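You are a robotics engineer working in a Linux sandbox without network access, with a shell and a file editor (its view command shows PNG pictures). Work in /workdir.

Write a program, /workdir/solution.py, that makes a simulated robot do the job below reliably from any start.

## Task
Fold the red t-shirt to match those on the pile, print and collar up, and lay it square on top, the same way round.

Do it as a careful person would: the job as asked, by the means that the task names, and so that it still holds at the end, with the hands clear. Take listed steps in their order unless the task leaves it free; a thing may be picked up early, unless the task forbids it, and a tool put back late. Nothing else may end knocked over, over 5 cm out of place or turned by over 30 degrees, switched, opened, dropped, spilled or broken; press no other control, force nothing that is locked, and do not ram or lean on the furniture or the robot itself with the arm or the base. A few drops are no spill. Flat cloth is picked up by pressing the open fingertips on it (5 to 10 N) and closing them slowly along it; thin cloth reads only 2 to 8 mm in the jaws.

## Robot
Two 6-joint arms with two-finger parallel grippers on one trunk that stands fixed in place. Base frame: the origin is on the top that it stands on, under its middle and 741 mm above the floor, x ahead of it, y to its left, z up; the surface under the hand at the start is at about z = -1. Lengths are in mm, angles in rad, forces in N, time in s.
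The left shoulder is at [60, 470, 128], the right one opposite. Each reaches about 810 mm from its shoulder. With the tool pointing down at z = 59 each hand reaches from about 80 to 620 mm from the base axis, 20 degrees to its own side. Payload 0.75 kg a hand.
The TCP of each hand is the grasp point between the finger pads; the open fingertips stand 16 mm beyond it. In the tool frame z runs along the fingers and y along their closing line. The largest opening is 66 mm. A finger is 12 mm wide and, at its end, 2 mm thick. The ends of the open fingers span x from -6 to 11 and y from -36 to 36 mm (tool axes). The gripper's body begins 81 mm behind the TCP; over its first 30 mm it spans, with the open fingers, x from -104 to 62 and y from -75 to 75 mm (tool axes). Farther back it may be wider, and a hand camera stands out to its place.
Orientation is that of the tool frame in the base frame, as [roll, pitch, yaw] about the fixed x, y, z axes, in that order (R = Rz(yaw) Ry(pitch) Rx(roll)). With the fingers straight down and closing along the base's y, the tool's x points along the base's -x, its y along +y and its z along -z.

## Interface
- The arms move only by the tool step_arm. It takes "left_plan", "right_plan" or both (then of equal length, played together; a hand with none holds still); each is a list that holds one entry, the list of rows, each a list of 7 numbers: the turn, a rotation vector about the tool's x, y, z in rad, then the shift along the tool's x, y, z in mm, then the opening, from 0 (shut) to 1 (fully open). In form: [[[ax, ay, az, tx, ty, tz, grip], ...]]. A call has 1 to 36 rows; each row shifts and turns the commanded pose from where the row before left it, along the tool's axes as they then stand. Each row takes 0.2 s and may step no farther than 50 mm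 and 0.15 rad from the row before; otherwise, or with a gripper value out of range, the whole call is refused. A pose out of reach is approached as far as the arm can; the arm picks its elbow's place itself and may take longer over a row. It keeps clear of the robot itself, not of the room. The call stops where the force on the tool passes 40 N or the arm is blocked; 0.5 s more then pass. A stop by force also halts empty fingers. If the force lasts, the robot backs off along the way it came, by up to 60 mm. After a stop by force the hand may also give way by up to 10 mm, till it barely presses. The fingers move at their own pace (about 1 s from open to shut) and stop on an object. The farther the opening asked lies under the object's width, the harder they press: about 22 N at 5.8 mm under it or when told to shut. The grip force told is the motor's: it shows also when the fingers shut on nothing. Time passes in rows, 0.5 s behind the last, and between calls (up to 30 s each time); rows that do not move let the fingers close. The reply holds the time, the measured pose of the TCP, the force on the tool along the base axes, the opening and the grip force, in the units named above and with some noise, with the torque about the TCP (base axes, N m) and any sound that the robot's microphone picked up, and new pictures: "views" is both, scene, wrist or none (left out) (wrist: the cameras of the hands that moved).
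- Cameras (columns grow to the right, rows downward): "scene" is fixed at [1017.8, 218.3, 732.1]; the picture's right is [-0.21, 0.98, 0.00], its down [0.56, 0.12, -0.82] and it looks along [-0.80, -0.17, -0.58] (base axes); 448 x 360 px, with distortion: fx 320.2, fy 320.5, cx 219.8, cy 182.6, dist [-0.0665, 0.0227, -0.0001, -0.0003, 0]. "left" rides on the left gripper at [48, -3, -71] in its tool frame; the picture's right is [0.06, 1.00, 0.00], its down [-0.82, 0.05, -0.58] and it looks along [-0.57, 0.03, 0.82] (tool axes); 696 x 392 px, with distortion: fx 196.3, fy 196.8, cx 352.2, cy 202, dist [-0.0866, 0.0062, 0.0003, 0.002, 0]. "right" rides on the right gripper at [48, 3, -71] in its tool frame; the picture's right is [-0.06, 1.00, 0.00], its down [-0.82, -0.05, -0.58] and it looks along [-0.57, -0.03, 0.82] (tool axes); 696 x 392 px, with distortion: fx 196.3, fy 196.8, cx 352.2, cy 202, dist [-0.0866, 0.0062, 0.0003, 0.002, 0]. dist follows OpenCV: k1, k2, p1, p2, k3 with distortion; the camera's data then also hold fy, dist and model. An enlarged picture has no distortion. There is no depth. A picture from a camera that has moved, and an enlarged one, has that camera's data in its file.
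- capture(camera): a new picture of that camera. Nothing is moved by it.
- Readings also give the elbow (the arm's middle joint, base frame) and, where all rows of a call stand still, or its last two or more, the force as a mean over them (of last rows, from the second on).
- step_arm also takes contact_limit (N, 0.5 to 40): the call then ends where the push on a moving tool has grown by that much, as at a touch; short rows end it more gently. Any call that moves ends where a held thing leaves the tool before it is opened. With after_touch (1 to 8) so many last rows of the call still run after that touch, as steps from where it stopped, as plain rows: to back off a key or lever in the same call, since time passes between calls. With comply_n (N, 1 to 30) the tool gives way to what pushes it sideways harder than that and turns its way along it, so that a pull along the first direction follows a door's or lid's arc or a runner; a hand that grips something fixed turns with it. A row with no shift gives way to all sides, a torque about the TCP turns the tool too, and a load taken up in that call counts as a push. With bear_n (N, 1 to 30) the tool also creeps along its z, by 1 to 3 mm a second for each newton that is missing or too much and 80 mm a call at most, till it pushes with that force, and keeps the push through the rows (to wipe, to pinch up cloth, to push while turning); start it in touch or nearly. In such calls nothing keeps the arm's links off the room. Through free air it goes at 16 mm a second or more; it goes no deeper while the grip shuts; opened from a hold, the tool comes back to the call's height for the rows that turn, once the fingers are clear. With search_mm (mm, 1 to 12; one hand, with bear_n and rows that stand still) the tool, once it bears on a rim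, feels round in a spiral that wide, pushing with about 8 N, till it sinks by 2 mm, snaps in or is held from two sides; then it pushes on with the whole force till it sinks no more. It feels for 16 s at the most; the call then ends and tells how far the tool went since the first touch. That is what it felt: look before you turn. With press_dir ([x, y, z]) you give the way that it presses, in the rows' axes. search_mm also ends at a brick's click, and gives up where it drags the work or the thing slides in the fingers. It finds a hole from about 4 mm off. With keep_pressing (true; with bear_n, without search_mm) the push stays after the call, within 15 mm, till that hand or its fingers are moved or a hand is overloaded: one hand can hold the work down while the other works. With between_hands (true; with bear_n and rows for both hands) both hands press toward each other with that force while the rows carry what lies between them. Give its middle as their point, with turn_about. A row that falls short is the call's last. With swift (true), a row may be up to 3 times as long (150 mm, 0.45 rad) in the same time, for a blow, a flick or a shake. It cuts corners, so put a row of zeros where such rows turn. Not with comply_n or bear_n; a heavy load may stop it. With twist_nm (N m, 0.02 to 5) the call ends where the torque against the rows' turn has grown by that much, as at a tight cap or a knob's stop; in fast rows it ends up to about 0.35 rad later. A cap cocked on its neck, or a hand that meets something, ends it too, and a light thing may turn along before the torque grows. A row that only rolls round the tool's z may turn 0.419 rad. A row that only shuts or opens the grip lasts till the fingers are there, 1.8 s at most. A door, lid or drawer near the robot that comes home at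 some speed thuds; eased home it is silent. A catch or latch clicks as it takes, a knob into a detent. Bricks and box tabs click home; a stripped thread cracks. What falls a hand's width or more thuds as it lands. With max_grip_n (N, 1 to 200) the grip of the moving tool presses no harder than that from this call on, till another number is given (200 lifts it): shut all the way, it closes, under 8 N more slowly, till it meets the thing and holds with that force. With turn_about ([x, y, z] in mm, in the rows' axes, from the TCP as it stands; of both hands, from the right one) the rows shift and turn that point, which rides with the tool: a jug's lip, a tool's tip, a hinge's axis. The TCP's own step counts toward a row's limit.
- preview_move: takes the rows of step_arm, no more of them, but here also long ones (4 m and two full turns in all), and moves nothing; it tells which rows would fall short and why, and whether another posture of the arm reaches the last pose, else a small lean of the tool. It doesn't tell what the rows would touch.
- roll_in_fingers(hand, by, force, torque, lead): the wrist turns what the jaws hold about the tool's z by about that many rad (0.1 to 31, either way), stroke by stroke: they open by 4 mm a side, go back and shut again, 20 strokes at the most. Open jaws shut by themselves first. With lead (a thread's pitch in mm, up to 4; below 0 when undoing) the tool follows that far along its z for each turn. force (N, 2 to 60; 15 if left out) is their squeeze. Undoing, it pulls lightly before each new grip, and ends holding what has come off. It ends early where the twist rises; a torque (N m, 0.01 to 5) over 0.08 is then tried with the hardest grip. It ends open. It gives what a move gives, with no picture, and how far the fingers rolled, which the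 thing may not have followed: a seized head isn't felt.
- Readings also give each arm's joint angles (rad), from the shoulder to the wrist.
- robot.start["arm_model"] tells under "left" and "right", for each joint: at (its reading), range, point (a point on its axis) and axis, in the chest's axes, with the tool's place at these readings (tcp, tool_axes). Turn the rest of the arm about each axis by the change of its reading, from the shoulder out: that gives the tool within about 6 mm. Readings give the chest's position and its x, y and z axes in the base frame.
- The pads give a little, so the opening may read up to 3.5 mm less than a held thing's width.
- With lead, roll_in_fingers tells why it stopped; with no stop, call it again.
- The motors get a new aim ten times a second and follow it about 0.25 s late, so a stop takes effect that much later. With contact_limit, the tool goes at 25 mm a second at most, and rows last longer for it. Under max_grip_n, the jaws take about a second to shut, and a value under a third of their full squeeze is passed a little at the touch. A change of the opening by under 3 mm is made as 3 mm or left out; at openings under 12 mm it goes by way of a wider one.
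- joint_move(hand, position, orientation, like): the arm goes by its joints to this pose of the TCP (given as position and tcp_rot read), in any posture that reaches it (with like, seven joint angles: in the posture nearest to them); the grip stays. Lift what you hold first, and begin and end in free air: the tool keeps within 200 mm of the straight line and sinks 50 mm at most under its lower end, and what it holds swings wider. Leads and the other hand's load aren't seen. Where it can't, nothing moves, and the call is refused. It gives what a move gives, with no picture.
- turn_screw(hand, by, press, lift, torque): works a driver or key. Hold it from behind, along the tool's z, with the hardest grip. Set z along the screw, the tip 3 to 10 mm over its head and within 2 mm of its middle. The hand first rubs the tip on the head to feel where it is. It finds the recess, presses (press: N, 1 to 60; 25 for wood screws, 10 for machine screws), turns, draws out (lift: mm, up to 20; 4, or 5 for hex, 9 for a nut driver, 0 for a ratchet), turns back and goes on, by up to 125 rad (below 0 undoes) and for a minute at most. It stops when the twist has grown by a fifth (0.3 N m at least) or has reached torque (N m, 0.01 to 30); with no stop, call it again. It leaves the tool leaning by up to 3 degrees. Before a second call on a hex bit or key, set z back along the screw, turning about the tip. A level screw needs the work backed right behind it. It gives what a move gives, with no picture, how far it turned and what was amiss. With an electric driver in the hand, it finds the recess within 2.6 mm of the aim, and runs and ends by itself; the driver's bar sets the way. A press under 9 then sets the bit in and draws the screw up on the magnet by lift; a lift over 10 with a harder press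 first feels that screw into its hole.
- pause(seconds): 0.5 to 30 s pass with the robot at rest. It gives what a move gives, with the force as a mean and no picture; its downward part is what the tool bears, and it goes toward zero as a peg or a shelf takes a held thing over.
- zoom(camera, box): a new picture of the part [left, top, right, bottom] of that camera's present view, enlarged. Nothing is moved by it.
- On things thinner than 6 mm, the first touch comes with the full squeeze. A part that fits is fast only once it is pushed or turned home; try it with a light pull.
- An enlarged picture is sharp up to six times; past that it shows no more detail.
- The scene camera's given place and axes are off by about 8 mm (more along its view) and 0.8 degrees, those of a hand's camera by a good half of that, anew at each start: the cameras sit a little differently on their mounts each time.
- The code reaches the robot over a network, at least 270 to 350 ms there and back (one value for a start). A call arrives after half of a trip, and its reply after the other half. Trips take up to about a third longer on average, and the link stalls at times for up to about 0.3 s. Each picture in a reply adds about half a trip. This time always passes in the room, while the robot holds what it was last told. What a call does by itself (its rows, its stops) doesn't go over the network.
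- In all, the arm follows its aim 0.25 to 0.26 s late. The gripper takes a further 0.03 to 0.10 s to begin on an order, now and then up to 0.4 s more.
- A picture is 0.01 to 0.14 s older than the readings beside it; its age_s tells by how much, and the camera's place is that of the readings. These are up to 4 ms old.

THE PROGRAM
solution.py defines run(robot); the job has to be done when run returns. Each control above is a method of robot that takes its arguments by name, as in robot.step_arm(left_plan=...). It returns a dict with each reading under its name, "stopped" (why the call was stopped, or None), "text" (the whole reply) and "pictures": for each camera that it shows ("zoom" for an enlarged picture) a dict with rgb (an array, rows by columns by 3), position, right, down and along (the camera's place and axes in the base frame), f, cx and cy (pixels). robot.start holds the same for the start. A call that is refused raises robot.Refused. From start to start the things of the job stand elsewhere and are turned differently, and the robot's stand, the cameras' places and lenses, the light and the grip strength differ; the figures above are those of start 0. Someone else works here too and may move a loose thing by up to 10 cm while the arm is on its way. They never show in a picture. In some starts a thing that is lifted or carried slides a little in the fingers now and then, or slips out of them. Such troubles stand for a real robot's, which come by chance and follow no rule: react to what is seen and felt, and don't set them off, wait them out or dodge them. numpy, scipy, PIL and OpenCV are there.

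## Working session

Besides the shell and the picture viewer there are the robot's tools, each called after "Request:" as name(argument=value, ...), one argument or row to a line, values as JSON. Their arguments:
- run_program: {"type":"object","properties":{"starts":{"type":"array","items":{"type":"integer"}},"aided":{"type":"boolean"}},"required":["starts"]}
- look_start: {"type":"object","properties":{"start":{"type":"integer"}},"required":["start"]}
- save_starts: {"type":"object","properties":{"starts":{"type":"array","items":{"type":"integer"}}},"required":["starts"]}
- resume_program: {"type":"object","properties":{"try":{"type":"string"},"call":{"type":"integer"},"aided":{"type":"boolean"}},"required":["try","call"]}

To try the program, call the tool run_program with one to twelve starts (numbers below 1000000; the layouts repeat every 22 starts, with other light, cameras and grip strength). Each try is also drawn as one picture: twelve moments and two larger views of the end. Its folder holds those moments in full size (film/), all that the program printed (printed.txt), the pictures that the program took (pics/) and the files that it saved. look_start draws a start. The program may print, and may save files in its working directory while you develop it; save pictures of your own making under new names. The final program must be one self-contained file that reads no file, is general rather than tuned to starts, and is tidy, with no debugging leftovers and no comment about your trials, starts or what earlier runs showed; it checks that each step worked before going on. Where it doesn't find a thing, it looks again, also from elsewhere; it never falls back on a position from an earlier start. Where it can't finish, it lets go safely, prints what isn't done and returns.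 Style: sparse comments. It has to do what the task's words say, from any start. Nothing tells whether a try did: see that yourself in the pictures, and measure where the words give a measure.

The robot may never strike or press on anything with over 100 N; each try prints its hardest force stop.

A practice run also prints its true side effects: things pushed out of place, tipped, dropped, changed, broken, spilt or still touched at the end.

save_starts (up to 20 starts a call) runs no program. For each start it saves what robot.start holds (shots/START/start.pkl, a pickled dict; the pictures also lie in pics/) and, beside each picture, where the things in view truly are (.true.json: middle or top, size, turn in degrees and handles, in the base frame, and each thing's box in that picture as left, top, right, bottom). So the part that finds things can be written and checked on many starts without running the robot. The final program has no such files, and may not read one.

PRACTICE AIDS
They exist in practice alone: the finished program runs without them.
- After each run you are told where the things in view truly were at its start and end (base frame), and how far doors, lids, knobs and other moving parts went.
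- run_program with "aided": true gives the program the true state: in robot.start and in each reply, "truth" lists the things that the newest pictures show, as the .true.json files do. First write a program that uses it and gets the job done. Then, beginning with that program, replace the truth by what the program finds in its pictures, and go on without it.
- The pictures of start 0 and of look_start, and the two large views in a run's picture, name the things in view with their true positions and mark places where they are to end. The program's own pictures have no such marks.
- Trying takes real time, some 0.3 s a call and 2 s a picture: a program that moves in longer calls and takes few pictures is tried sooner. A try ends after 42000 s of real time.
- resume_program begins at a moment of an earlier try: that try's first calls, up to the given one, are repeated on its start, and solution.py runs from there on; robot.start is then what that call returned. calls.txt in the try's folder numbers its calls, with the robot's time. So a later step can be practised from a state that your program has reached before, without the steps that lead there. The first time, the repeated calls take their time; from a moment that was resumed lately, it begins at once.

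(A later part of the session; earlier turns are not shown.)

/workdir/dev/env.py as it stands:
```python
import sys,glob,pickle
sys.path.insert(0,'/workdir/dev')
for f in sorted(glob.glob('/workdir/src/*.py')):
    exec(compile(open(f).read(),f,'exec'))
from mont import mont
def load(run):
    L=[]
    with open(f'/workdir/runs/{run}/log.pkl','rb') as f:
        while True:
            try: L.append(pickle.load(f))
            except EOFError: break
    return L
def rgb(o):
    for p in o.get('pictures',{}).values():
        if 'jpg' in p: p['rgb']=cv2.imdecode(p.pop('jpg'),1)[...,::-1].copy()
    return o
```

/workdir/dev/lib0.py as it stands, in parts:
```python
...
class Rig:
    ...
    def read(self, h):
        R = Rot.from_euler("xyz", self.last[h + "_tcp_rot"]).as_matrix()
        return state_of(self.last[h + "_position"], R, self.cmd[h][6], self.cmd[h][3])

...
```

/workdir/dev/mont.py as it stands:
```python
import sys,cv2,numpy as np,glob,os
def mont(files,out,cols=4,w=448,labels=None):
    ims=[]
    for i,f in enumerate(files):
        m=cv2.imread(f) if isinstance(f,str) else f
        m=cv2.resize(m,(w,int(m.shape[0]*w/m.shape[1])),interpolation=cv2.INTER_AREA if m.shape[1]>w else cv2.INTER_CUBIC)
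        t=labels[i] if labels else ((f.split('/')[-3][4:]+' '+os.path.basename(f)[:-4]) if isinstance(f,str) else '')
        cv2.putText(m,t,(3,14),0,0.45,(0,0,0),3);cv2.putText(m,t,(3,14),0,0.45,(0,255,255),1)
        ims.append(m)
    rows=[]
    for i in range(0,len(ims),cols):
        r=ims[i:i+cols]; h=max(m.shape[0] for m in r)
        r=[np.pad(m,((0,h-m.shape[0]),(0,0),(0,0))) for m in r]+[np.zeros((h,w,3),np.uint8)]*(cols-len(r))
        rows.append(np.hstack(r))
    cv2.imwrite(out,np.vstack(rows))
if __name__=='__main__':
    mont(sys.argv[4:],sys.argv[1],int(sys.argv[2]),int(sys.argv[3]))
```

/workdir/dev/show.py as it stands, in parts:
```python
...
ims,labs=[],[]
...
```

```bash
cd /workdir && cat src/c_work.py src/z_dbg.py dev/e5.py dev/looks.py
```

```text
# ---------------------------------------------------------------- looking and handling

# Poses of the left hand as x, y, z, yaw and lean; the right hand mirrors them.
SURVEY = [(250, 440, 270, 0, 0), (250, 300, 280, -0.7, 0), (350, 200, 400, 0, 0.6), (330, 150, 190, 0, 0),
          (330, 150, 190, 1.6, 0), (330, 400, 190, 1.6, 0), (250, 300, 280, 1.05, 0), (490, 320, 190, 0, 0)]
OVERVIEW = [(420, 280, 280, 0, 0), (210, 280, 290, 0, 0), (300, 200, 410, 2.1, 0.6)]
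HOVER, BITE = 125.0, 29.0


class Grip:
    """A pinch round a point. The fingers close along one of the ways, give or take leeway; then the hand turns by turn."""

    tilt = turn = 0.0

    def __init__(self, point, ways, leeway, span):
        self.point, self.ways, self.leeway, self.span = point, ways, leeway, span

    def stance(self, way, skew):
        """Where the middle of the jaws comes down, and their opening."""
        return self.point, self.span / JAWS


class EdgeGrip(Grip):
    """One finger comes down on the point, which is a bite inside an edge, and the other, a little lower, beside the edge."""

    tilt = 0.06

    def __init__(self, point, *ways, bite=BITE, leeway=0.55):
        super().__init__(point, ways, leeway, bite + 12)

    def stance(self, way, skew):
        span = self.span / np.cos(skew)
        return self.point + span / 2 * heading(angle_of(way) + skew), span / JAWS


class Bench:
    """The arms, and what they know of the table, the pile and the shirt."""

    def __init__(self, robot):
        self.robot, self.arms = robot, Arms(robot)
        self.errors, self.level = np.zeros(30), -4.0
        self.pile = self.mask = None
        self.stacked = False
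        self.yaws = {}

    def pictures(self):
        return [View(c, self.arms.reply).correct(self.errors) for c in self.arms.reply["pictures"]]

    def tour(self, poses, hands=HANDS):
        views = []
        for x, y, z, yaw, lean in poses:
            points = {h: [x, y * SIDE[h], z] for h in hands}
            self.arms.travel({h: reaching(h, p, yaw * SIDE[h], 1, lean * heading(bearing(h, p))) for h, p in points.items()},
                             views="both" if (x, y, z, yaw, lean) == poses[-1] else "wrist")
            views += self.pictures()
            if (x, y, z, yaw, lean) == OVERVIEW[1]:
                self.arms.resync()
        return views

    def survey(self):
        views = self.tour(SURVEY + OVERVIEW)
        self.errors, self.level = calibrate(views)
        self.arms.set_offsets({"left": self.errors[:6], "right": self.errors[12:18]})
        self.table = find_table(views, self.level)
        dbg_keep("calibration", (self.errors, self.level, vars(self.table)))  #D
        self.interpret(views)
        self.home = Box(self.pile.centre, self.pile.angle)
        self.feel_table()

    def feel_table(self):
        """Sets the fingertips gently on a bare spot, to learn at what height each hand reads the table."""
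        spots = {}
        for h in HANDS:
            ring = SHOULDER[h][:2] + np.concatenate([r * heading(np.linspace(-1.5, 1.5, 41)).T for r in (290, 350, 410)])
            room = np.min([self.room(ring), -sample(depth_in(self.mask), ring), 190 - abs(ring[:, 1] * SIDE[h] - 330) / 1.5], axis=0)
            spots[h] = np.array([*ring[room.argmax()], self.level, 0, 0, 0, 0.6])
        self.arms.travel(self.over(spots, HOVER))
        self.arms.run([{h: shifted(s, (0, 0, 14)) for h, s in spots.items()} | {"step": 25},
                       {h: shifted(s, (0, 0, -12)) for h, s in spots.items()} | {"step": 1.5}], contact_limit=25)
        felt = {h: np.clip(self.arms.measured(h)[2], self.level - 9, self.level + 3) for h in HANDS}
        dbg("felt", {h: round(z - self.level, 1) for h, z in felt.items()})  #D
        self.floor = np.mean(list(felt.values()))
        self.arms.move(self.over(spots, HOVER))

    def look(self, closely_at=None):
        views = self.tour(OVERVIEW)
        if closely_at is not None:
            x, y = closely_at
            views += self.tour([(max(x + dx, 260), max(abs(y) + dy, 60), 200, 0, 0) for dx, dy in ((-40, -90), (90, 0), (-40, 90))],
                               HANDS[:1] if y > 0 else HANDS[1:])
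        self.interpret(views)

    def interpret(self, views):
        self.views = views
        self.cloth, self.ink = cloth_map(views, self.level + 6)
        tops = [folded_top(views, blob, self.level, self.pile and self.pile.height)
                for blob in blobs(self.cloth, 30000) if area(blob) < 90000 and not self.stacked]
        tops = [t for t in tops if t and t.height > self.level + 25 and area(t.mask ^ (t.distance(GRID) < 0)) < 0.14 * area(t.mask)
                and (self.pile is None or np.linalg.norm(t.centre - self.pile.centre) < 170)]
        if tops:
            self.set_pile(tops[0])
        if self.pile is None:
            raise Setback("no pile in view")
        rest = blobs(morph(self.cloth & (self.pile.distance(GRID) > 12), cv2.MORPH_OPEN, 8), 12000)
        self.mask = rest[0] if rest else np.zeros_like(self.cloth)
        dbg("look", _n[0], "area", area(self.mask), "pile", self.pile.centre.round(), np.degrees(self.pile.angle).round(), round(self.pile.width), round(self.pile.length), round(self.pile.height - self.level), self.pile.own(self.pile.print).round())  #D
        dbg_map("look", views, self.level + 6, [self.mask], [self.pile, self.table], [t[0] for t in tips(self.mask)] if rest else [])  #D
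        if not rest and not self.stacked:
            raise Setback("no shirt in view")

    def set_pile(self, pile):
        self.pile = pile
        steps = np.linspace(-0.45, 0.45, 6)
        spots = pile.place(np.array(list(itertools.product(steps * pile.width, steps * pile.length))))
        self.arms.obstacles = np.r_[STAND_BALLS, [[*p, pile.height - 36, 28] for p in spots]]

    def table_room(self, points):
        """How far points lie from the table's edge and the robot."""
        return np.min([-self.table.distance(points), np.linalg.norm(points, axis=-1) - 60,
                       *(Box(SHOULDER[h][:2], 0, 216, 210).distance(points) for h in HANDS)], axis=0)

    def room(self, points):
        return np.minimum(self.table_room(points), self.pile.distance(points) - 20)

    def pinches(self, hand, grip):
        """States that set both fingertips down at a grip, as (cost, state, the arm's balls)."""
        ahead = bearing(hand, grip.point)
        for (rank, way), turn, lean in itertools.product(enumerate(grip.ways), np.radians(np.arange(0, 360, 15)),
                                                         np.linspace(-0.8, 0.8, 17)):
            skew = wrap(2 * turn) / 2
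            if abs(skew) > grip.leeway:
                continue
            yaw = ahead + wrap(angle_of(way) + np.pi / 2 + turn - ahead)
            middle, opening = grip.stance(way, skew)
            state = np.array([*middle, self.floor, yaw, *lean * heading(yaw) - grip.tilt * heading(angle_of(way) + skew), opening])
            balls = None if inverse(hand, shifted(state, (0, 0, 22)), 1) is None else arm_balls(hand, state, self.arms.obstacles)
            if balls is not None:
                outward = SIDE[hand] * (yaw + grip.turn)
                twist = max(abs(outward + 0.9) - 2.6, 0) + 0.05 * abs(outward - 1.2)
                yield 0.8 * rank + 0.6 * abs(skew) / grip.leeway + 2 * abs(lean) + twist, state, balls

    def apart(self, wished, least=0.0):
        """States at the wished points that are in reach, with the wrists leaning apart as far as they need to."""
        middle = np.mean([s[:2] for s in wished.values()], axis=0)
        for kept, spread in [*itertools.product((1, 0.5, 0), least + np.arange(0, 0.7, 0.07)), (1, 0)]:
            states = {h: reaching(h, s[:3], s[3], s[6], kept * s[4:6] + spread * unit(middle - s[:2])) for h, s in wished.items()}
            if self.arms.fits(states, 22):
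                break
        return states

    def holding(self, points, yaws, lean=(0, 0), spread=0.0, **pace):
        """A stop for shut hands, with heights above the table."""
        return self.apart({h: np.array([*p[:2], min(p[2] + self.floor, 235 + 1.3 * reach(h, p)), yaws[h], *lean, 0])
                           for h, p in points.items()}, spread) | pace

    def plan(self, grips, *legs, dearest=5.0):
        """The cheapest pinch from which the hands can follow the stops that the legs give for their yaws, or None."""
        options = [(sum(o[0] for o in choice), {h: o[1] for h, o in zip(grips, choice)})
                   for choice in itertools.product(*(list(self.pinches(h, g)) for h, g in grips.items()))
                   if len(choice) < 2 or gap(choice[0][2], choice[1][2]) > 18]
        idle, tried = {h: self.aside(h) for h in HANDS if h not in grips}, []
        why = []  #D
        for cost, states in sorted(options, key=lambda o: o[0]):
            yaws = {h: s[3] + grips[h].turn for h, s in states.items()}
            if cost > dearest or len(tried) > 40 or tried.count(yaws) > 1:
                continue
            tried.append(yaws)
            try:
                stops = [self.over(states, 25)] + [stop for leg in legs for stop in leg(yaws)]
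                if self.arms.is_free([self.over(states, HOVER)], idle | states) and self.arms.is_free(stops, idle | states):
                    dbg("plan", round(cost, 2), len(why), why[:1], {h: s.round(2).tolist() for h, s in states.items()})  #D
                    return states
                why.append(dbg_why(self.arms, stops, idle | states))  #D
            except Setback as e:  #D
                why.append(str(e))  #D
            except Setback:
                pass
        dbg("no plan", (len(options), [(h, g.point.round().tolist(), len(list(self.pinches(h, g)))) for h, g in grips.items()]), *[f"\n   {np.round(list(y.values()), 1)} {w}" for y, w in zip(tried, why)][::12])  #D
        return None

    @staticmethod
    def aside(hand):
        return reaching(hand, [260, 480 * SIDE[hand], 290], 0, 1)

    def over(self, states, height, opening=None):
        return self.apart({h: shifted(s, (0, 0, height), opening) for h, s in states.items()})

    def check_unmoved(self, views):
        """Neither the shirt nor the pile may be missing where they were last seen."""
        for name, mask, height in (("shirt", self.mask, self.level + 6), ("pile", self.pile.mask, self.pile.height - 6)):
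            maps = [v.from_above(height, v.wood & v.clear) for v in views]
            bare = np.any([(wood > 0.9) & (steep > 0.5) for wood, steep in maps], axis=0)
            dbg("unmoved", name, area(bare & (depth_in(mask) > 14)))  #D
            if area(bare & (depth_in(mask) > 14)) > 600:
                raise Setback(f"the {name} has been moved")

    def pinch(self, states, grips):
        arms = self.arms
        arms.travel({h: self.aside(h) for h in HANDS} | self.over(states, HOVER), views="both")
        dbg_map("hover", self.pictures(), self.level + 6, [self.mask], [s[:2] + np.outer([-1, 1], 33 * s[6] * heading(s[3] + np.pi / 2)) for s in states.values()])  #D
        self.check_unmoved(self.pictures())
        above = {h: shifted(s, (0, 0, np.sin(grips[h].tilt) * s[6] * JAWS / 2 + 14)) for h, s in states.items()}
        arms.move(self.over(states, 45), above | {"step": 16})
        down = {}
        for h, s in above.items():
            lag = arms.state[h] - arms.measured(h)
            down[h] = shifted(s, (*0.7 * lag[:2].clip(-8, 8), -15 + min(max(lag[2], -4), 1) - 7 * (reach(h, s) / 600) ** 2))
        self.yaws = {h: s[3] + grips[h].turn for h, s in states.items()}
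        self.carry(down | {"rows": 6}, {h: shifted(s, opening=0) for h, s in down.items()}, self.over(states, 25, 0))

    def carry(self, *stops, **options):
        options["views"] = "both"  #D
        self.arms.move(*stops, **options)
        for h in self.yaws:
            if self.arms.width(h) < 0.6:
                raise Setback(f"the {h} hand holds no cloth")

    def let_go(self):
        """Opens the fingers and draws them out along their length."""
        opened = {h: shifted(self.arms.state[h], opening=0.45) for h in self.yaws}
        self.yaws = {}
        out = self.apart({h: shifted(s, -40 * tool_axes(s)[:, 2]) for h, s in opened.items()})
        self.arms.move(opened, out | {"step": 20}, self.over(out, HOVER - 40))


# ======================= development only
import os, pickle, time, traceback, inspect
_log, _t0, _n, _vf = [], time.time(), [0], [None]
np.set_printoptions(suppress=True, linewidth=200)


def dbg(*a):
    if _vf[0] is None:
        print(*a)
    else:
        print(*a, file=_vf[0], flush=True)


def dbg_move(arms, hands, n):
    o = arms.reply
    known = ("t:", "left_", "right_", "chest", "left joints allow", "right joints allow")
    who = [f.function for f in inspect.stack(0)[2:6] if f.function not in ("move", "travel", "run")][:2]
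    dbg(f"[{_n[0]}] {'<'.join(who)} t={o['t']} real={time.time() - _t0:.0f} rows={n}", 
        *[l[:110] for l in o["text"].split("\n") if not l.startswith(known)],
        *[f"| {h[0]} {arms.state[h][:3].round().astype(int)} e{(arms.measured(h) - arms.state[h])[:3].round().astype(int)} F{np.round(o[h + '_force']).astype(int)} w{o[h + '_gripper_width']}" for h in hands])


def dbg_why(arms, stops, start):
    for i, stop in enumerate(stops):
        for row in arms.path([stop], start=start):
            if not arms.fits(row):
                bad = [h + (" ik" if inverse(h, row[h]) is None else " hit") for h in HANDS if arm_balls(h, row[h], arms.obstacles) is None]
                return f"stop {i} {bad or 'each other'} " + str({h: row[h].round(1).tolist()[:6] for h in HANDS})
        start = row
    return "hover"


def truth(name="red t-shirt"):
    for n, what, kw, o in _log[::-1]:
        for x in o.get("truth", []):
            if x["name"] == name:
                return x


def mosaic(views, height):
    acc, ws = np.zeros(GRID.shape[:2] + (3,)), np.zeros(GRID.shape[:2])
    for v in views:
        rgb, clear, one, steep = v.from_above(height, v.data["rgb"], v.clear, np.ones_like(v.grey))
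        w = ((clear > .99) + 1e-4 * (one > .99)) * np.clip(steep, 0, 1) ** 14
        acc += rgb * w[..., None]; ws += w
    return (acc / (ws[..., None] + 1e-30)).astype(np.uint8)[..., ::-1].copy()


def dbg_map(name, views, height, masks=(), lines=(), points=()):
    im = cv2.resize(mosaic(views, height), None, fx=2, fy=2, interpolation=cv2.INTER_CUBIC)
    px = lambda p: np.round(((np.asarray(p)[..., :2] - CORNER) / CELL * 2 + .5)[..., ::-1]).astype(np.int32)
    for m, col in zip(masks, [(0, 255, 0), (255, 128, 0), (255, 255, 255)]):
        cs = cv2.findContours(m.astype(np.uint8), cv2.RETR_LIST, cv2.CHAIN_APPROX_NONE)[0]
        cv2.polylines(im, [c * 2 for c in cs], True, col, 1)
    for l in lines:
        if isinstance(l, Box):
            l = l.place(np.array([[0, 1], [1, 1], [1, -1], [-1, -1], [-1, 1], [0, 1], [0, .7]]) * [l.width / 2, l.length / 2])
        cv2.polylines(im, [px(l)], True, (255, 255, 0), 1)
    for p in points:
        cv2.circle(im, tuple(map(int, px(p))), 4, (0, 255, 255), 1)
    for x in range(-100, 750, 100):
        for y in range(-700, 750, 100):
            cv2.drawMarker(im, tuple(map(int, px([x, y]))), (0, 0, 0) if x and y else (255, 0, 0), cv2.MARKER_CROSS, 5, 1)
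    if _vf[0] is not None:
        cv2.imwrite(f"m{_n[0]:03d}_{name}.jpg", im)
    return im


class _Spy:
    def __init__(self, robot):
        self.robot, self.start = robot, robot.start
        self.keep("start", {}, robot.start)

    def keep(self, what, kw, o):
        o = dict(o)
        o["pictures"] = {c: {**{k: v for k, v in p.items() if k != "rgb"}, "jpg": cv2.imencode(".png", p["rgb"][..., ::-1])[1]} for c, p in o.get("pictures", {}).items()}
        _log.append((_n[0], what, kw, o))
        with open("log.pkl", "ab") as f:
            pickle.dump(_log[-1], f)

    def __getattr__(self, what):
        if what == "Refused":
            return self.robot.Refused
        def call(**kw):
            _n[0] += 1
            o = getattr(self.robot, what)(**kw)
            self.keep(what, kw, o)
            return o
        return call


def dbg_keep(name, value):
    if _vf[0] is not None:
        with open("log.pkl", "ab") as f:
            pickle.dump((_n[0], name, value, {}), f)


_run = globals().get("run")


def run(robot):
    _vf[0] = open("verbose.txt", "w")
    try:
        (globals().get("experiment") or _run)(_Spy(robot))
    except Exception:
        dbg(traceback.format_exc())
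        print("CRASH", traceback.format_exc().splitlines()[-1][:200])
    print(f"real {time.time() - _t0:.0f} s")
def experiment(robot):
    VAR.update(VARS.get(int(os.getcwd().split('start')[-1]), {}))
    j = Job(robot)
    j.survey()
    dbg_keep("floor", (j.floor, vars(j.pile)))
    done = []
    for k in range(10):
        try:
            if not k: j.clear_folding_place()
            what = j.next_step()
        except Setback as e:
            what = "!" + str(e)[:40]; dbg("SETBACK", e)
            if j.yaws: j.let_go()
        done.append(what)
        if what == "stack":
            j.look(j.pile.centre)
            top = folded_top(j.views, j.cloth & (j.pile.distance(GRID) < 80), j.level)
            if top: dbg("TOP", j.pile.own(top.centre).round(), round(top.width), round(top.length), np.degrees(wrap(top.angle - j.pile.angle)).round(), top.height - j.level, j.pile.own(top.print).round())
            dbg_map("end", j.views, j.pile.height + 20, [], [j.pile])
            break
        j.look()
        if len(done) - len(set(done)) > 1 or time.time() - _t0 > 4000: break
    print(*done, j.arms.reply["t"])
VARS = {116: {'edge': 25}, 16: {'edge': 25, 'collar_bite': 30}, 123: {'edge': 25}, 113: {'collar_bite': 30, 'side_bite': 20}, 5: {'collar_bite': 46, 'side_bite': 32}, 122: {'edge': -25}}
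"""python3 dev/looks.py run cols width starts.. : all look mosaics after the survey"""
exec(open('/workdir/dev/env.py').read())
ims=[];labs=[]
pat=os.environ.get('PAT','look')
for s in sys.argv[4:]:
    d=f'/workdir/runs/{int(sys.argv[1]):03d}_start{s}'
    import re
    m=re.search(r'pile \[ *[-\d.]+ +([-\d.]+)',open(d+'/verbose.txt').read()); mir=float(m[1])<0
    for f in sorted(glob.glob(d+'/m*.jpg'))[int(os.environ.get('FROM',1)):]:
        if not re.search(pat,os.path.basename(f)): continue
        im=cv2.imread(f); ims.append(im[130:630,190:750] if not mir else im[130:630,500:1060]); labs.append(f'{s} {os.path.basename(f)[1:-4]}')
mont(ims,'/workdir/pics/a.png',int(sys.argv[2]),int(sys.argv[3]),labs)
```

```bash
cd /workdir && python3 dev/looks.py 13 7 280 5 121 14 && for s in 5 121 14; do echo == $s; grep -E "^(box|flanks|TOP|SETBACK|shake_out|spread_out|turn_over|fold_|stack|hem end|no plan)" runs/013_start$s/verbose.txt | cut -c1-220; done
```

```text
== 5
box [ 281. -224.] 53.0 202 155 0.95 ink 0.0
flanks []
shake_out [187.5 -97.5] -25.0 9
box [ 326. -198.] 68.0 295 352 1.02 ink 3437.5
flanks [([252.0, 18.0], -21, 1, 2, 343, 293, 11)]
spread_out [172.5 -30. ] -30.0 360 18 285
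box [ 318. -110.] 63.0 382 326 1.03 ink 9012.5
flanks [([552.0, -35.0], 158, -1, 7, 339, 398, 108)]
spread_out [172.5 -30. ] -30.0 360 18 281
box [ 317. -106.] 58.0 382 328 1.0 ink 9206.25
flanks [([383.0, -345.0], -217, 1, 7, 311, 398, 88)]
turn_over [ 615. -330.] 106.0 7 75 [ -5. 350.]
box [ 354. -179.] 108.0 281 445 1.02 ink 6.25
flanks [([297.0, -431.0], -253, 1, 4, 258, 449, 123)]
fold_side {'right': array([-31.66496627,  29.10768703]), 'left': array([ 23.36549639, 340.41315197])} {'right': np.float64(-65.59335996254259), 'left': np.float64(-74.28869670542593)}
box [ 387. -173.] 104.0 195 452 0.99 ink 0.0
fold_in_half [ 387. -173.] 195 452 233.03522329455677 {'left': array([-79.38004418, 237.28801328]), 'right': array([ 76.1495892 , 224.04751262])} 255 38.825469686574536
hem end 29.09768263771946 1.4879517202295869
box [369. -87.] 106.0 198 216 0.99 ink 9200.0
stack [369.15725164 -87.31842538] 4.991641660703783 197.68532240499584 215.63644102731263 -1.7455589049009674 {'left': np.float64(95.28099553747741), 'right': np.float64(-93.95800168781321)}
TOP [11. -2.] 179 199 1.0 78.0 [ 23. -24.]
== 121
box [336. -66.] 130.0 145 198 0.97 ink 0.0
flanks []
shake_out [202.5  15. ] -25.0 0
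box [ 432. -100.] 56.0 166 369 0.93 ink 6.25
flanks []
shake_out [202.5  15. ] -25.0 0
box [362. -77.] 65.0 286 346 1.05 ink 4787.5
flanks [([164.0, -175.0], -23, -1, 2, 340, 286, 27), ([302.0, 140.0], -24, 1, 2, 339, 289, 23)]
spread_out [210.  232.5] -55.0 465.0 22 282
box [353.  40.] 125.0 344 434 1.02 ink 11025.0
flanks [([338.0, -235.0], -235, 1, 2, 330, 431, 89)]
turn_over [ 615. -300.] 110.0 7 65 [ -5. 386.]
box [ 348. -154.] 108.0 279 454 1.03 ink 0.0
flanks [([284.0, -411.0], -253, 1, 1, 276, 468, 128)]
fold_side {'right': array([-30.36355336,  29.84159379]), 'left': array([ 10.06069341, 356.68588829])} {'right': np.float64(-77.25830529048608), 'left': np.float64(-67.43239058185839)}
box [ 374. -152.] 107.0 201 450 1.01 ink 0.0
fold_in_half [ 374. -152.] 201 450 247.73781951068088 {'left': array([-83.6936744 , 248.41814603]), 'right': array([ 78.85213591, 208.81095895])} 260 24.491360790685803
hem end 35.122481712400855 32.344618918781116
box [326. -24.] 104.0 201 223 0.98 ink 11262.5
stack [326.80718209 -24.86275889] 4.956735075663896 200.2042745884276 220.2867178095732 -1.8038609539479715 {'left': np.float64(99.04884297798698), 'right': np.float64(-100.99692456869744)}
TOP [  9. -11.] 207 226 18.0 62.0 [ 32. -34.]
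== 14
box [ 231. -175.] 53.0 202 152 0.96 ink 0.0
flanks []
shake_out [142.5 -45. ] -10.0 6
box [301. -99.] 83.0 292 350 1.03 ink 3175.0
flanks [([180.0, 94.0], -8, 1, 3, 345, 290, 16)]
spread_out [150.  -22.5] -20.0 330 7 287
box [293. -80.] 71.0 365 338 1.0 ink 10093.75
flanks [([408.0, -298.0], -201, 1, 2, 331, 376, 96), ([408.0, -299.0], -201, 1, 2, 331, 376, 96)]
turn_over [ 585. -330.] 102.0 25 40 [ -5. 325.]
box [ 348. -147.] 99.0 279 438 1.02 ink 0.0
flanks [([244.0, -384.0], -262, 1, 2, 271, 457, 110)]
fold_side {'right': array([-29.22108807,  29.36953318]), 'left': array([ -3.25501869, 358.30795991])} {'right': np.float64(-84.95045351667065), 'left': np.float64(-75.53515445591867)}
box [ 383. -149.] 96.0 187 447 0.99 ink 0.0
fold_in_half [ 383. -149.] 187 447 244.10997319101878 {'left': array([-75.9647257 , 248.02936316]), 'right': array([ 71.2234075 , 207.48704629])} 260 33.54170619552099
hem end 36.61395391278859 19.841999428985805
box [378. -36.] 94.0 187 224 0.97 ink 11381.25
stack [378.92215471 -36.08942553] 4.782202150464463 185.75908691239533 223.74334589482487 -2.004816931806026 {'left': np.float64(85.81452804454523), 'right': np.float64(-86.70610365390603)}
TOP [ -4. -17.] 238 201 93.0 66.0 [ 24. -34.]
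```

View /workdir/pics/a.png

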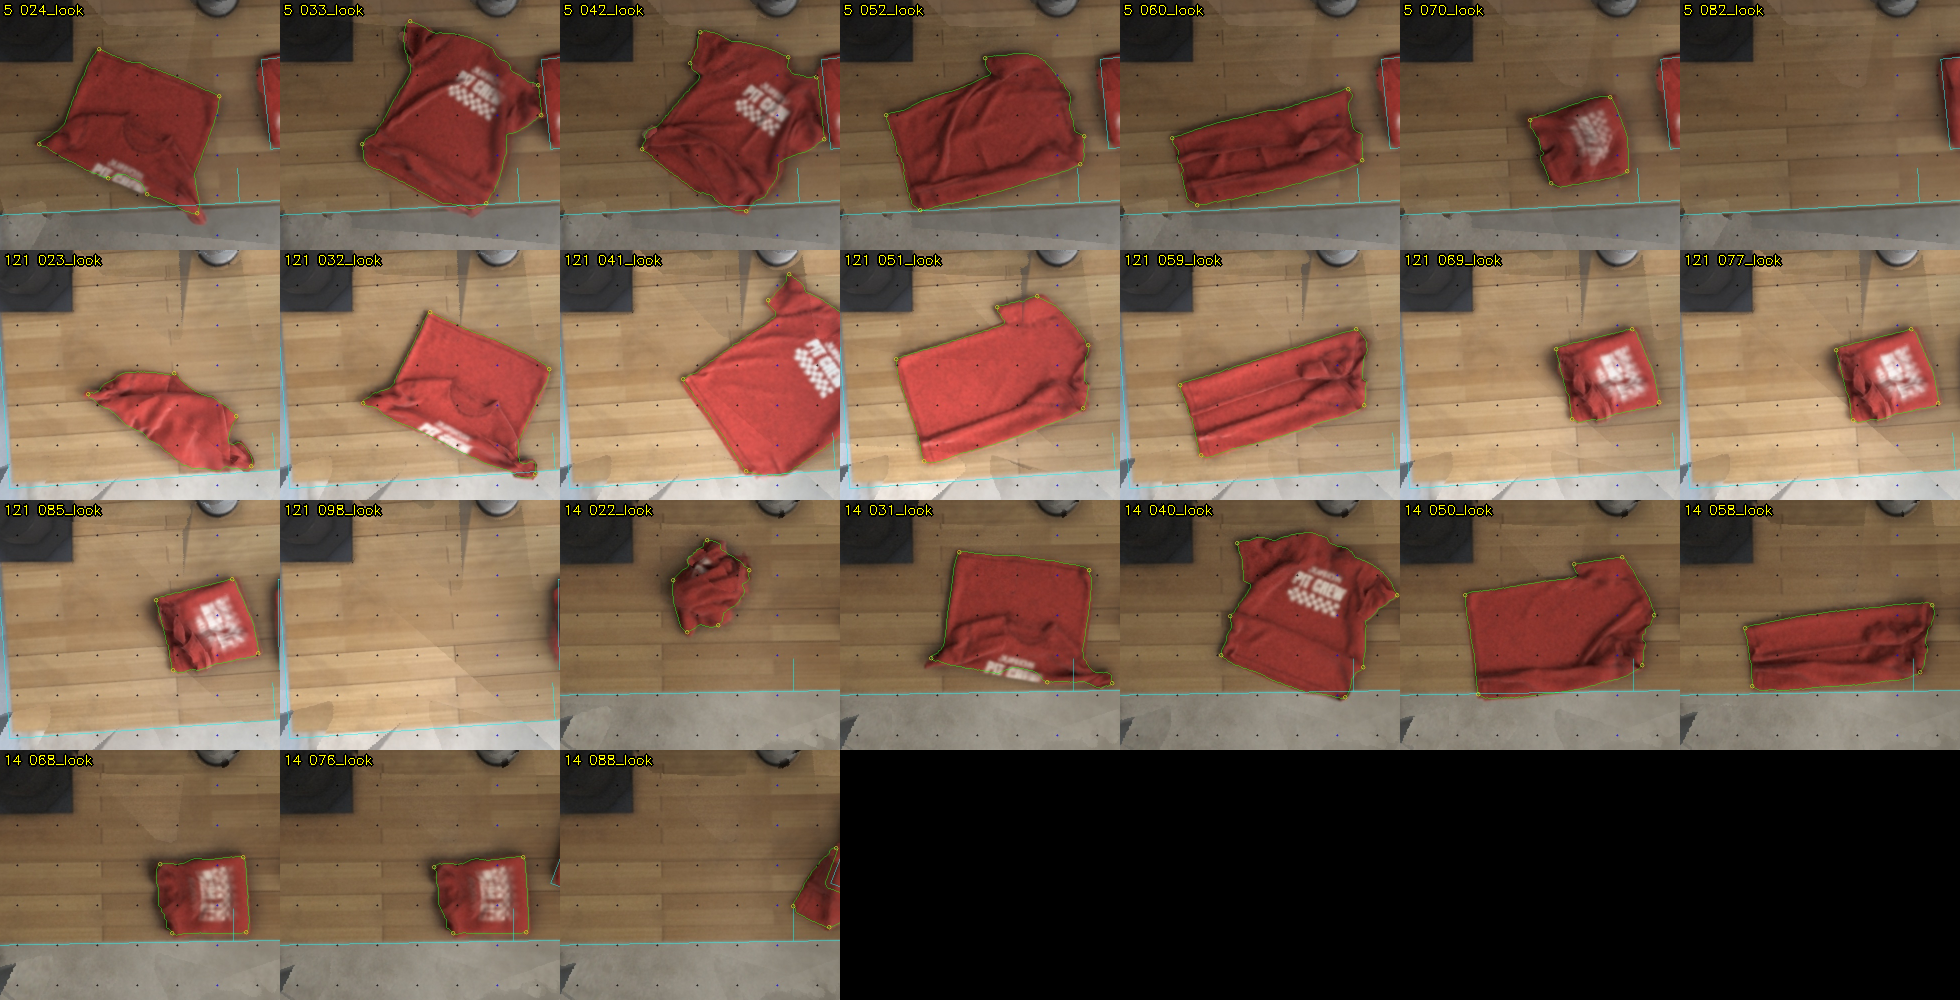

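```bash
cd /workdir && cat dev/env.py | head -50; ls runs/013_start5 runs/013_start5/film; grep -E "^\[(5[3-9]|6[0-9]|7[0-9])\]" runs/013_start5/verbose.txt | cut -c1-210
```

```text
import sys,glob,pickle
sys.path.insert(0,'/workdir/dev')
for f in sorted(glob.glob('/workdir/src/*.py')):
    exec(compile(open(f).read(),f,'exec'))
from mont import mont
def load(run):
    L=[]
    with open(f'/workdir/runs/{run}/log.pkl','rb') as f:
        while True:
            try: L.append(pickle.load(f))
            except EOFError: break
    return L
def rgb(o):
    for p in o.get('pictures',{}).values():
        if 'jpg' in p: p['rgb']=cv2.imdecode(p.pop('jpg'),1)[...,::-1].copy()
    return o
runs/013_start5:
calls.txt
film
film.png
log.pkl
m011_look.jpg
m015_hover.jpg
m024_look.jpg
m025_hover.jpg
m033_look.jpg
m034_hover.jpg
m042_look.jpg
m043_hover.jpg
m052_look.jpg
m053_hover.jpg
m060_look.jpg
m062_hover.jpg
m065_drawn.jpg
m070_look.jpg
m071_hover.jpg
m082_end.jpg
m082_look.jpg
pics
printed.txt
solution.py
verbose.txt

runs/013_start5/film:
00_0s.png
01_29s.png
02_76s.png
03_97s.png
04_122s.png
05_149s.png
06_183s.png
07_209s.png
08_239s.png
09_272s.png
10_312s.png
11_339s.png
[53] pinch<take t=216.5 real=2026 rows=24 | l [ 154 -126  122] e[ 1  6 -8] F[-1 12 -2] w47.6 | r [ 299 -400  122] e[-2  1  3] F[0 1 3] w40.8
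[54] pinch<take t=218.9 real=2035 rows=4 | l [ 154 -126   12] e[ 0  5 -2] F[ 1 -1  1] w47.6 | r [ 299 -400   12] e[-1  0  4] F[1 0 2] w40.8
[55] carry<pinch t=222.3 real=2105 rows=8 | l [ 154 -126   22] e[  4   9 -21] F[ 1 -4  0] w3.6 | r [ 299 -400   22] e[-5 -1 -3] F[ 0 -1 -4] w2.8
[56] carry<handle t=226.1 real=2202 rows=12 | l [360 -55  15] e[-1  4 -2] F[ 0 -2  2] w3.6 | r [ 384 -374   15] e[-3 -1  0] F[-6 -1  0] w2.8
[57] let_go<handle t=228.9 real=2284 rows=5 | l [373 -40 134] e[ -1   2 -22] F[ 10 -12   1] w29.6 | r [ 402 -368  135] e[-2  0 -9] F[-1  0 -4] w29.8
[58] tour<look t=231.9 real=2292 rows=11 | l [420 280 280] e[  3   0 -13] F[ 1 -1 -2] w66.0 | r [ 420 -280  280] e[  2   1 -11] F[ 1  1 -2] w66.0
[59] tour<look t=234.2 real=2295 rows=5 | l [210 280 290] e[ 4  0 -1] F[ 3 -3  3] w66.0 | r [ 210 -280  290] e[3 3 1] F[2 3 2] w66.0
[60] tour<look t=238.7 real=2300 rows=16 | l [300 200 410] e[ 0  2 -4] F[-3  3 -5] w66.0 | r [ 300 -200  410] e[-2  0 -2] F[-3 -3 -6] w66.0
[61] pinch<take t=248.6 real=2309 rows=36 | l [258  27 129] e[ 0  7 -5] F[-1  7 -2] w60.0 | r [ 300 -200  410] e[-2  0 -2] F[-3 -2 -4] w66.0
[62] pinch<take t=253.6 real=2315 rows=18 | l [257  22 122] e[ 0  7 -5] F[-2  7 -2] w60.0 | r [411  47 122] e[ 1 -2 -4] F[ -6 -12  -2] w57.0
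[63] pinch<take t=256.0 real=2324 rows=4 | l [257  22  12] e[-1  3  1] F[ 0 -1  2] w60.0 | r [411  47  12] e[1 0 0] F[1 2 2] w57.0
[64] carry<pinch t=263.9 real=2544 rows=8 | l [257  22  22] e[  0   6 -14] F[ 2 -9 -3] w3.2 | r [411  47  22] e[ -3  -3 -15] F[-2 -5 -2] w4.2
[65] carry<fold_in_half t=266.6 real=2626 rows=7 | l [221 168 147] e[ 2  1 -6] F[ 2 -5  1] w3.2 | r [375 193 147] e[  2  -3 -15] F[-2 -4 -1] w4.2
[66] carry<fold_in_half t=271.8 real=2769 rows=16 | l [ 309 -188   29] e[ 0  5 -6] F[ 1 -2  3] w3.2 | r [ 457 -137   29] e[ -4   0 -11] F[8 4 0] w4.2
[67] let_go<fold_in_half t=279.4 real=2965 rows=5 | l [ 300 -166  146] e[  0   5 -33] F[ 1  0 -3] w30.2 | r [ 460 -149  152] e[ -3   1 -17] F[ 0  0 -3] w29.2
[68] tour<look t=284.8 real=2997 rows=22 | l [420 280 280] e[ 1  0 -8] F[-2  2 -4] w66.0 | r [ 420 -280  280] e[  2   3 -11] F[ 1  0 -4] w66.0
[69] tour<look t=287.0 real=3000 rows=5 | l [210 280 290] e[ 5  1 -1] F[ 3 -4  4] w66.0 | r [ 210 -280  290] e[2 2 0] F[2 3 3] w66.0
[70] tour<look t=291.4 real=3005 rows=16 | l [300 200 410] e[ 0  2 -4] F[-2  2 -5] w66.0 | r [ 300 -200  410] e[-2  0 -3] F[-3 -2 -4] w66.0
[71] pinch<take t=299.9 real=3014 rows=29 | l [ 301 -159  122] e[  0   6 -10] F[-5 12 -2] w44.0 | r [ 464 -112  122] e[-2  0 -2] F[-8 -8 -3] w44.0
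[72] pinch<take t=302.4 real=3028 rows=4 | l [ 301 -159   12] e[-1  3 -1] F[ 1 -1  4] w44.0 | r [ 464 -112   12] e[ 0 -1  3] F[2 1 2] w44.0
[73] carry<pinch t=305.6 real=3099 rows=8 | l [ 301 -159   22] e[  6   6 -12] F[ 2 -1  3] w5.0 | r [ 464 -112   22] e[ -6  -2 -15] F[-1 -1 -2] w4.0
[74] carry<handle t=311.9 real=3209 rows=24 | l [361 302 240] e[ 4 -1 -5] F[ 5 -3  2] w4.2 | r [375 166 240] e[-1  0 -4] F[-1 -3  1] w4.0
[75] carry<handle t=315.8 real=3275 rows=13 | l [204 286  56] e[4 5 0] F[ 5 -2  2] w4.2 | r [219 149  56] e[0 0 1] F[1 2 2] w4.0
[76] let_go<handle t=318.5 real=3325 rows=5 | l [216 287 179] e[ 0  4 -6] F[ 0  0 -3] w30.2 | r [226 134 177] e[  0   0 -24] F[ 0  0 -3] w29.8
[77] tour<look t=324.0 real=3330 rows=23 | l [420 280 280] e[ 0  1 -4] F[-7  4 -5] w64.2 | r [ 420 -280  280] e[ 0  2 -8] F[ 0  0 -4] w64.8
[78] tour<look t=326.3 real=3333 rows=5 | l [210 280 290] e[ 6  2 -2] F[ 3 -3  3] w64.2 | r [ 210 -280  290] e[2 3 1] F[2 3 4] w64.8
[79] tour<look t=330.7 real=3337 rows=16 | l [300 200 410] e[ 0  2 -5] F[-4  2 -5] w64.2 | r [ 300 -200  410] e[-2  0 -3] F[-2 -3 -4] w64.8
```

```bash
cd /workdir && cat dev/show.py; cat > dev/pics.py <<'E'
"""python3 dev/pics.py cols width run_start:call:cam[,call:cam..] ..."""
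exec(open('/workdir/dev/env.py').read())
ims=[];labs=[]
for a in sys.argv[3:]:
    r,rest=a.split(':',1); run,s=r.split('_')
    L={n:o for n,w,k,o in load(f'{int(run):03d}_start{s}') if o}
    for it in rest.split(','):
        n,c=it[:-1],it[-1]; n=int(n)
        if n<0: n=max(L)+1+n
        c={'s':'scene','l':'left','r':'right','z':'zoom'}[c]
        o=rgb(L[n])
        if c not in o['pictures']: continue
        im=o['pictures'][c]['rgb'][...,::-1].copy()
        if c=='scene': im=cv2.resize(im[40:292],(696,392),interpolation=cv2.INTER_CUBIC)
        if c=='zoom': im=cv2.resize(im,(696,392))
        ims.append(im); labs.append(f'{s} {n}{c[0]}')
mont(ims,'/workdir/pics/a.png',int(sys.argv[1]),int(sys.argv[2]),labs)
E
python3 dev/pics.py 3 640 13_5:-3l,-2l,-1l,-1s,74s,75s 13_121:-3l,-2l,-1s 13_14:-3l,-2l,-1s
```

```text
"""python3 dev/show.py cols width run:cam:n,n,.. run:m:name,..."""
exec(open('/workdir/dev/env.py').read())
ims,labs=[],[]
for a in sys.argv[3:]:
    run_,cam,ns=a.split(':'); t,s=run_.split('_'); run_=f'{int(t):03d}_start{s}'
    if cam=='m':
        for n in ns.split(','):
            for f in sorted(glob.glob(f'/workdir/runs/{run_}/m*{n}*.jpg')):
                ims.append(cv2.imread(f)[80:660,40:1100]); labs.append(s+' '+os.path.basename(f)[1:-4])
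        continue
    for n,what,kw,o in load(run_):
        if (ns=='*' or str(n) in ns.split(',')) and cam in o.get('pictures',{}):
            ims.append(rgb(o)['pictures'][cam]['rgb'][...,::-1].copy()); labs.append(f'{s} #{n} t={o["t"]}')
mont(ims,'/workdir/pics/a.png',int(sys.argv[1]),int(sys.argv[2]),labs)
```

View /workdir/pics/a.png

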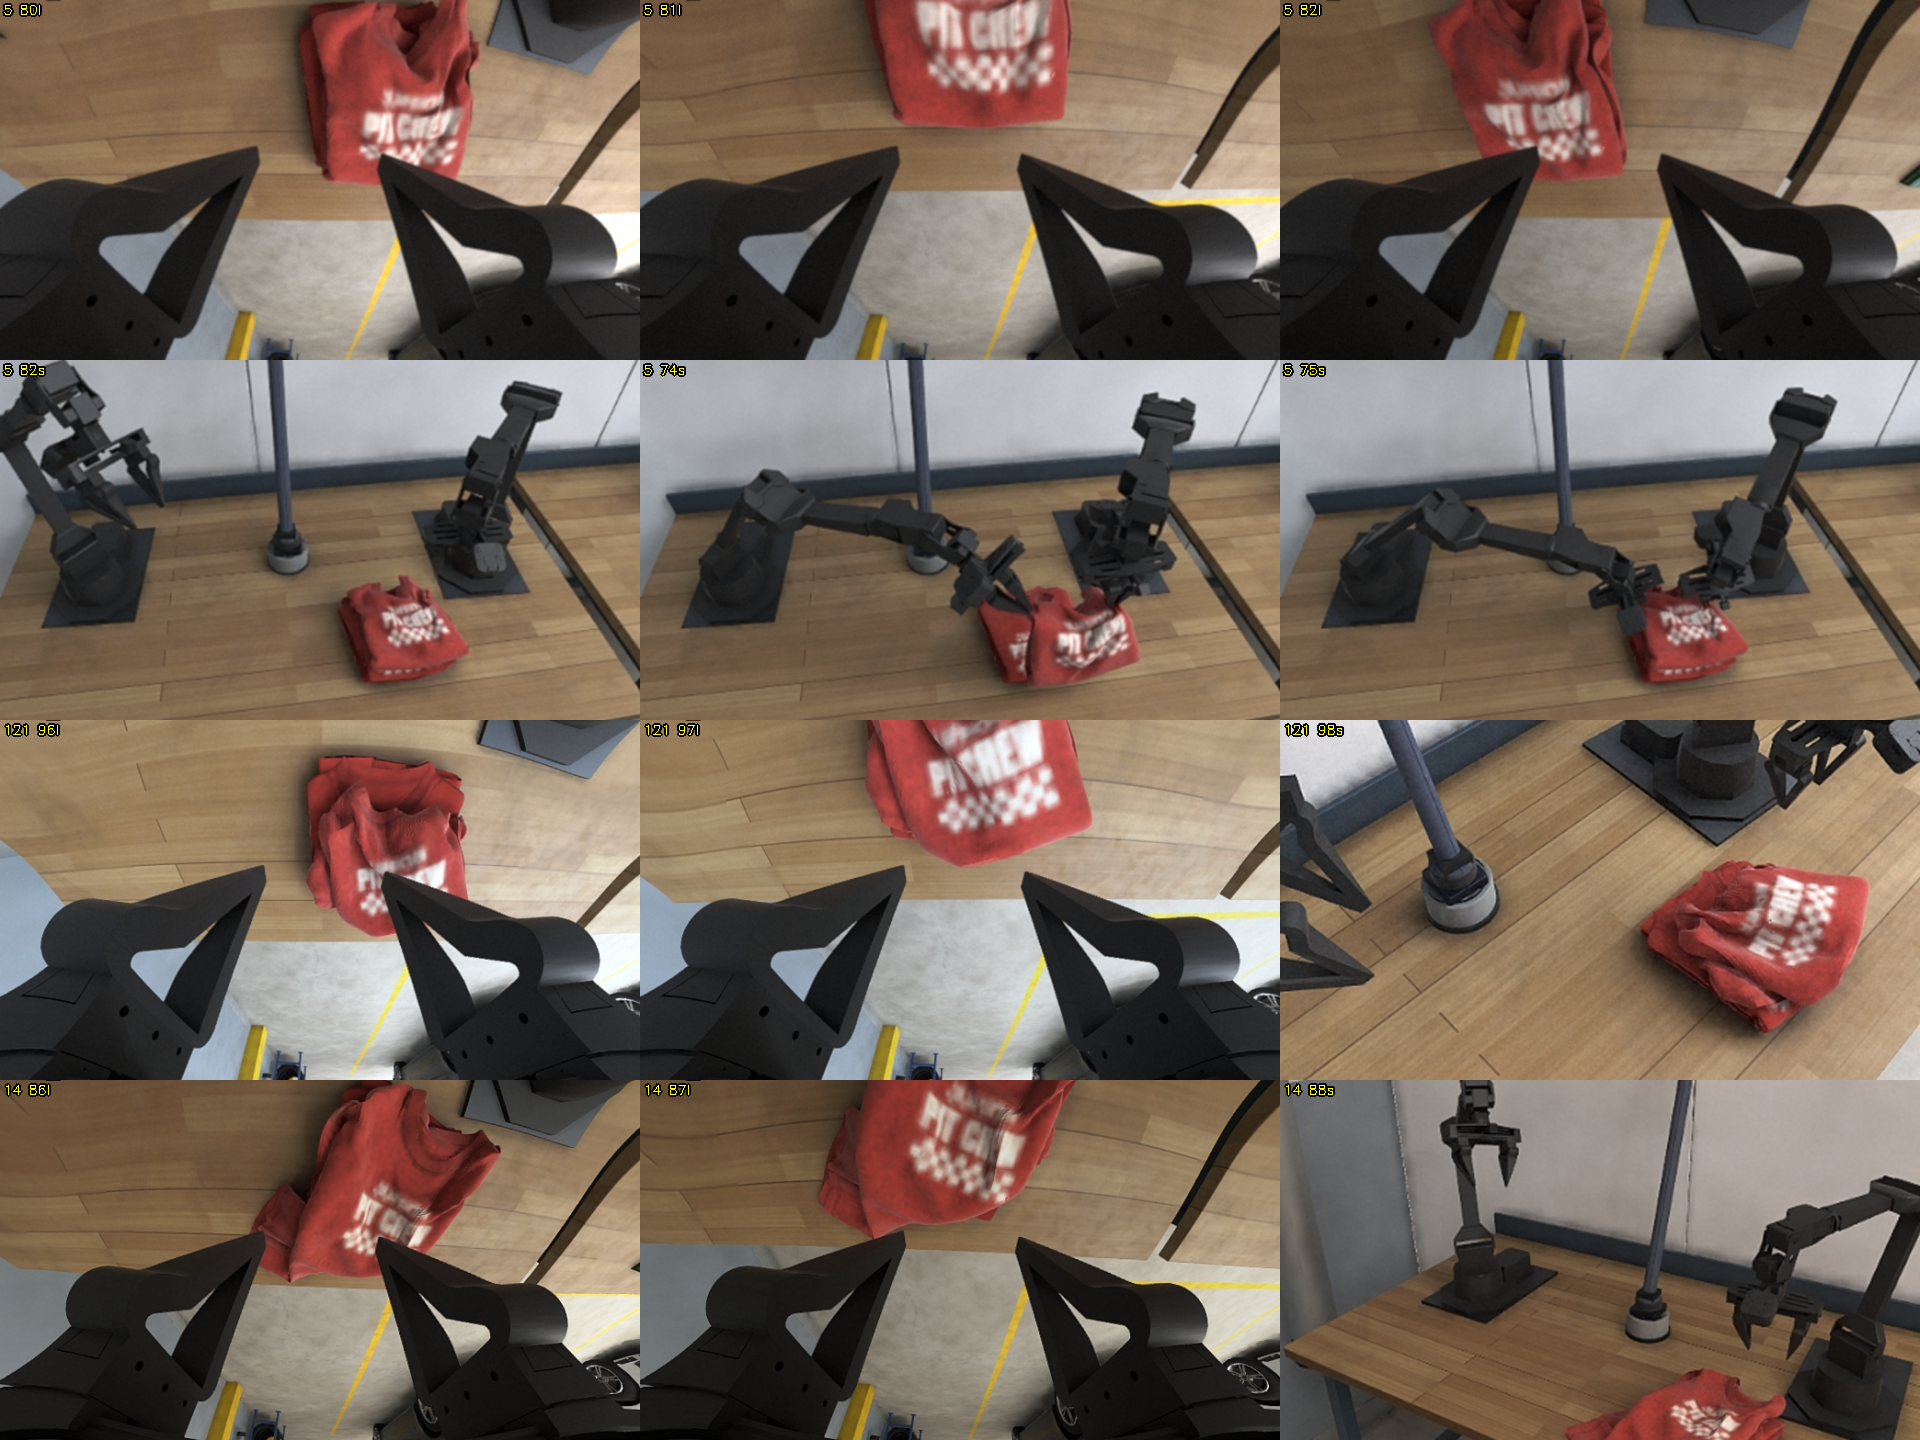

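```bash
cd /workdir && for s in 121 14; do grep -E "carry|let_go" runs/013_start$s/verbose.txt | tail -8 | cut -c1-210; grep -E "^plan" runs/013_start$s/verbose.txt | tail -2; done; grep -E "^plan" runs/013_start5/verbose.txt | tail -2
```

```text
[63] carry<pinch t=274.4 real=2980 rows=8 | l [225  49  20] e[  0   5 -13] F[ 0 -1 -5] w3.9 | r [392  59  20] e[  0  -4 -12] F[-1 -4  0] w4.1
[64] carry<fold_in_half t=277.4 real=3070 rows=7 | l [179 202 145] e[ 1 -1 -3] F[ 2 -6  0] w3.9 | r [346 212 145] e[ -1   0 -10] F[ -5 -12  -1] w3.9
[65] carry<fold_in_half t=282.3 real=3176 rows=15 | l [ 281 -133   27] e[ 2  2 -4] F[-3 12  0] w3.9 | r [425 -48  27] e[-3  3 -8] F[7 7 4] w4.4
[66] let_go<fold_in_half t=285.2 real=3224 rows=5 | l [ 276 -122  150] e[  1   2 -21] F[ 1 -1 -3] w29.9 | r [428 -59 150] e[  0   1 -19] F[ 1  2 -3] w29.2
[89] carry<pinch t=377.3 real=3408 rows=8 | l [250 -98  20] e[  5   3 -11] F[-2  7 -2] w3.2 | r [431 -53  20] e[-2  0 -6] F[-7 -8 -1] w3.7
[90] carry<handle t=383.8 real=3497 rows=25 | l [430 337 243] e[-3  2 -4] F[-6  2 -4] w2.5 | r [432 177 243] e[ 1  3 -7] F[2 2 3] w3.0
[91] carry<handle t=388.1 real=3561 rows=13 | l [268 336  54] e[ 3 -2 -1] F[ 6 -2  3] w2.5 | r [270 176  54] e[ 1  1 -4] F[ -4 -12   1] w3.0
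[92] let_go<handle t=391.8 real=3617 rows=5 | l [280 336 177] e[-1 -1 -8] F[ 1  0 -3] w29.4 | r [274 154 173] e[  1   3 -28] F[ 1  2 -4] w29.9
plan 1.48 0 [] {'left': [225.4, 49.03, -4.86, -2.84, 0.21, 0.0, 0.76], 'right': [392.42, 58.68, -4.86, 0.3, 0.4, 0.06, 0.76]}
plan 0.48 0 [] {'left': [250.11, -97.73, -4.86, -1.33, 0.08, -0.08, 0.58], 'right': [430.63, -52.72, -4.86, 1.82, -0.06, -0.01, 0.58]}
[62] carry<pinch t=252.6 real=2199 rows=8 | l [283  77  17] e[  2   4 -16] F[ 0 -1 -2] w3.8 | r [427  52  17] e[  0  -4 -14] F[-4 -5 -2] w7.0
[63] carry<fold_in_half t=255.3 real=2271 rows=7 | l [266 236 142] e[ 5 -2 -8] F[ 3 -5  0] w3.8 | r [417 211 142] e[ -1  -1 -11] F[ -7 -10   0] w7.0
[64] carry<fold_in_half t=260.5 real=2441 rows=16 | l [ 305 -136   24] e[ 8  5 -9] F[-1  7  2] w3.8 | r [447 -81  24] e[ -1  -3 -12] F[ 8  7 -1] w7.0
[65] let_go<fold_in_half t=268.6 real=2685 rows=5 | l [ 297 -125  146] e[  7   1 -29] F[ 2 -4 -2] w29.9 | r [449 -92 147] e[ -1  -3 -16] F[ 0  0 -3] w29.9
[79] carry<pinch t=328.9 real=3072 rows=8 | l [304 -95  17] e[ 13   6 -11] F[-2  8  0] w4.9 | r [462 -84  17] e[ -9   0 -13] F[-2  0 -2] w4.6
[80] carry<handle t=335.9 real=3218 rows=27 | l [403 291 244] e[ -1  -2 -11] F[ 1 -2  0] w4.6 | r [356 167 244] e[ 1 -2 -8] F[-4 -9 -3] w3.8
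[81] carry<handle t=339.8 real=3288 rows=13 | l [248 350  51] e[ 1  0 -5] F[ 4 -3  0] w4.6 | r [201 226  51] e[ 5 -1 -2] F[2 2 2] w3.8
[82] let_go<handle t=342.7 real=3336 rows=6 | l [259 346 174] e[ -2   0 -11] F[ 0 -1 -2] w29.6 | r [207 200 165] e[  2  -1 -30] F[ 1  0 -3] w29.6
plan 2.21 0 [] {'left': [282.88, 77.23, -7.99, -3.04, 0.3, -0.03, 0.76], 'right': [426.84, 51.6, -7.99, 0.37, 0.39, 0.09, 0.78]}
plan 0.92 0 [] {'left': [304.06, -95.33, -7.99, 1.64, 0.07, -0.2, 0.58], 'right': [462.19, -84.27, -7.99, 1.64, -0.07, 0.2, 0.58]}
plan 1.68 0 [] {'left': [257.12, 21.75, -3.45, -2.9, 0.31, 0.01, 0.88], 'right': [411.23, 46.53, -3.45, 0.24, 0.4, 0.04, 0.88]}
plan 1.28 0 [] {'left': [300.91, -158.71, -3.45, -1.29, 0.2, -0.46, 0.67], 'right': [463.59, -112.06, -3.45, 1.85, -0.06, -0.02, 0.67]}
```

```bash
cd /workdir && python3 dev/pics.py 4 490 13_121:61l,61r,63l,63r,64l,64r,64s,65s,65l,65r,87l,87r,89l,89r,90l,90r,90s,91s 13_14:79l,79r,80l,80r,80s,81s
```

```text
(no output)
```

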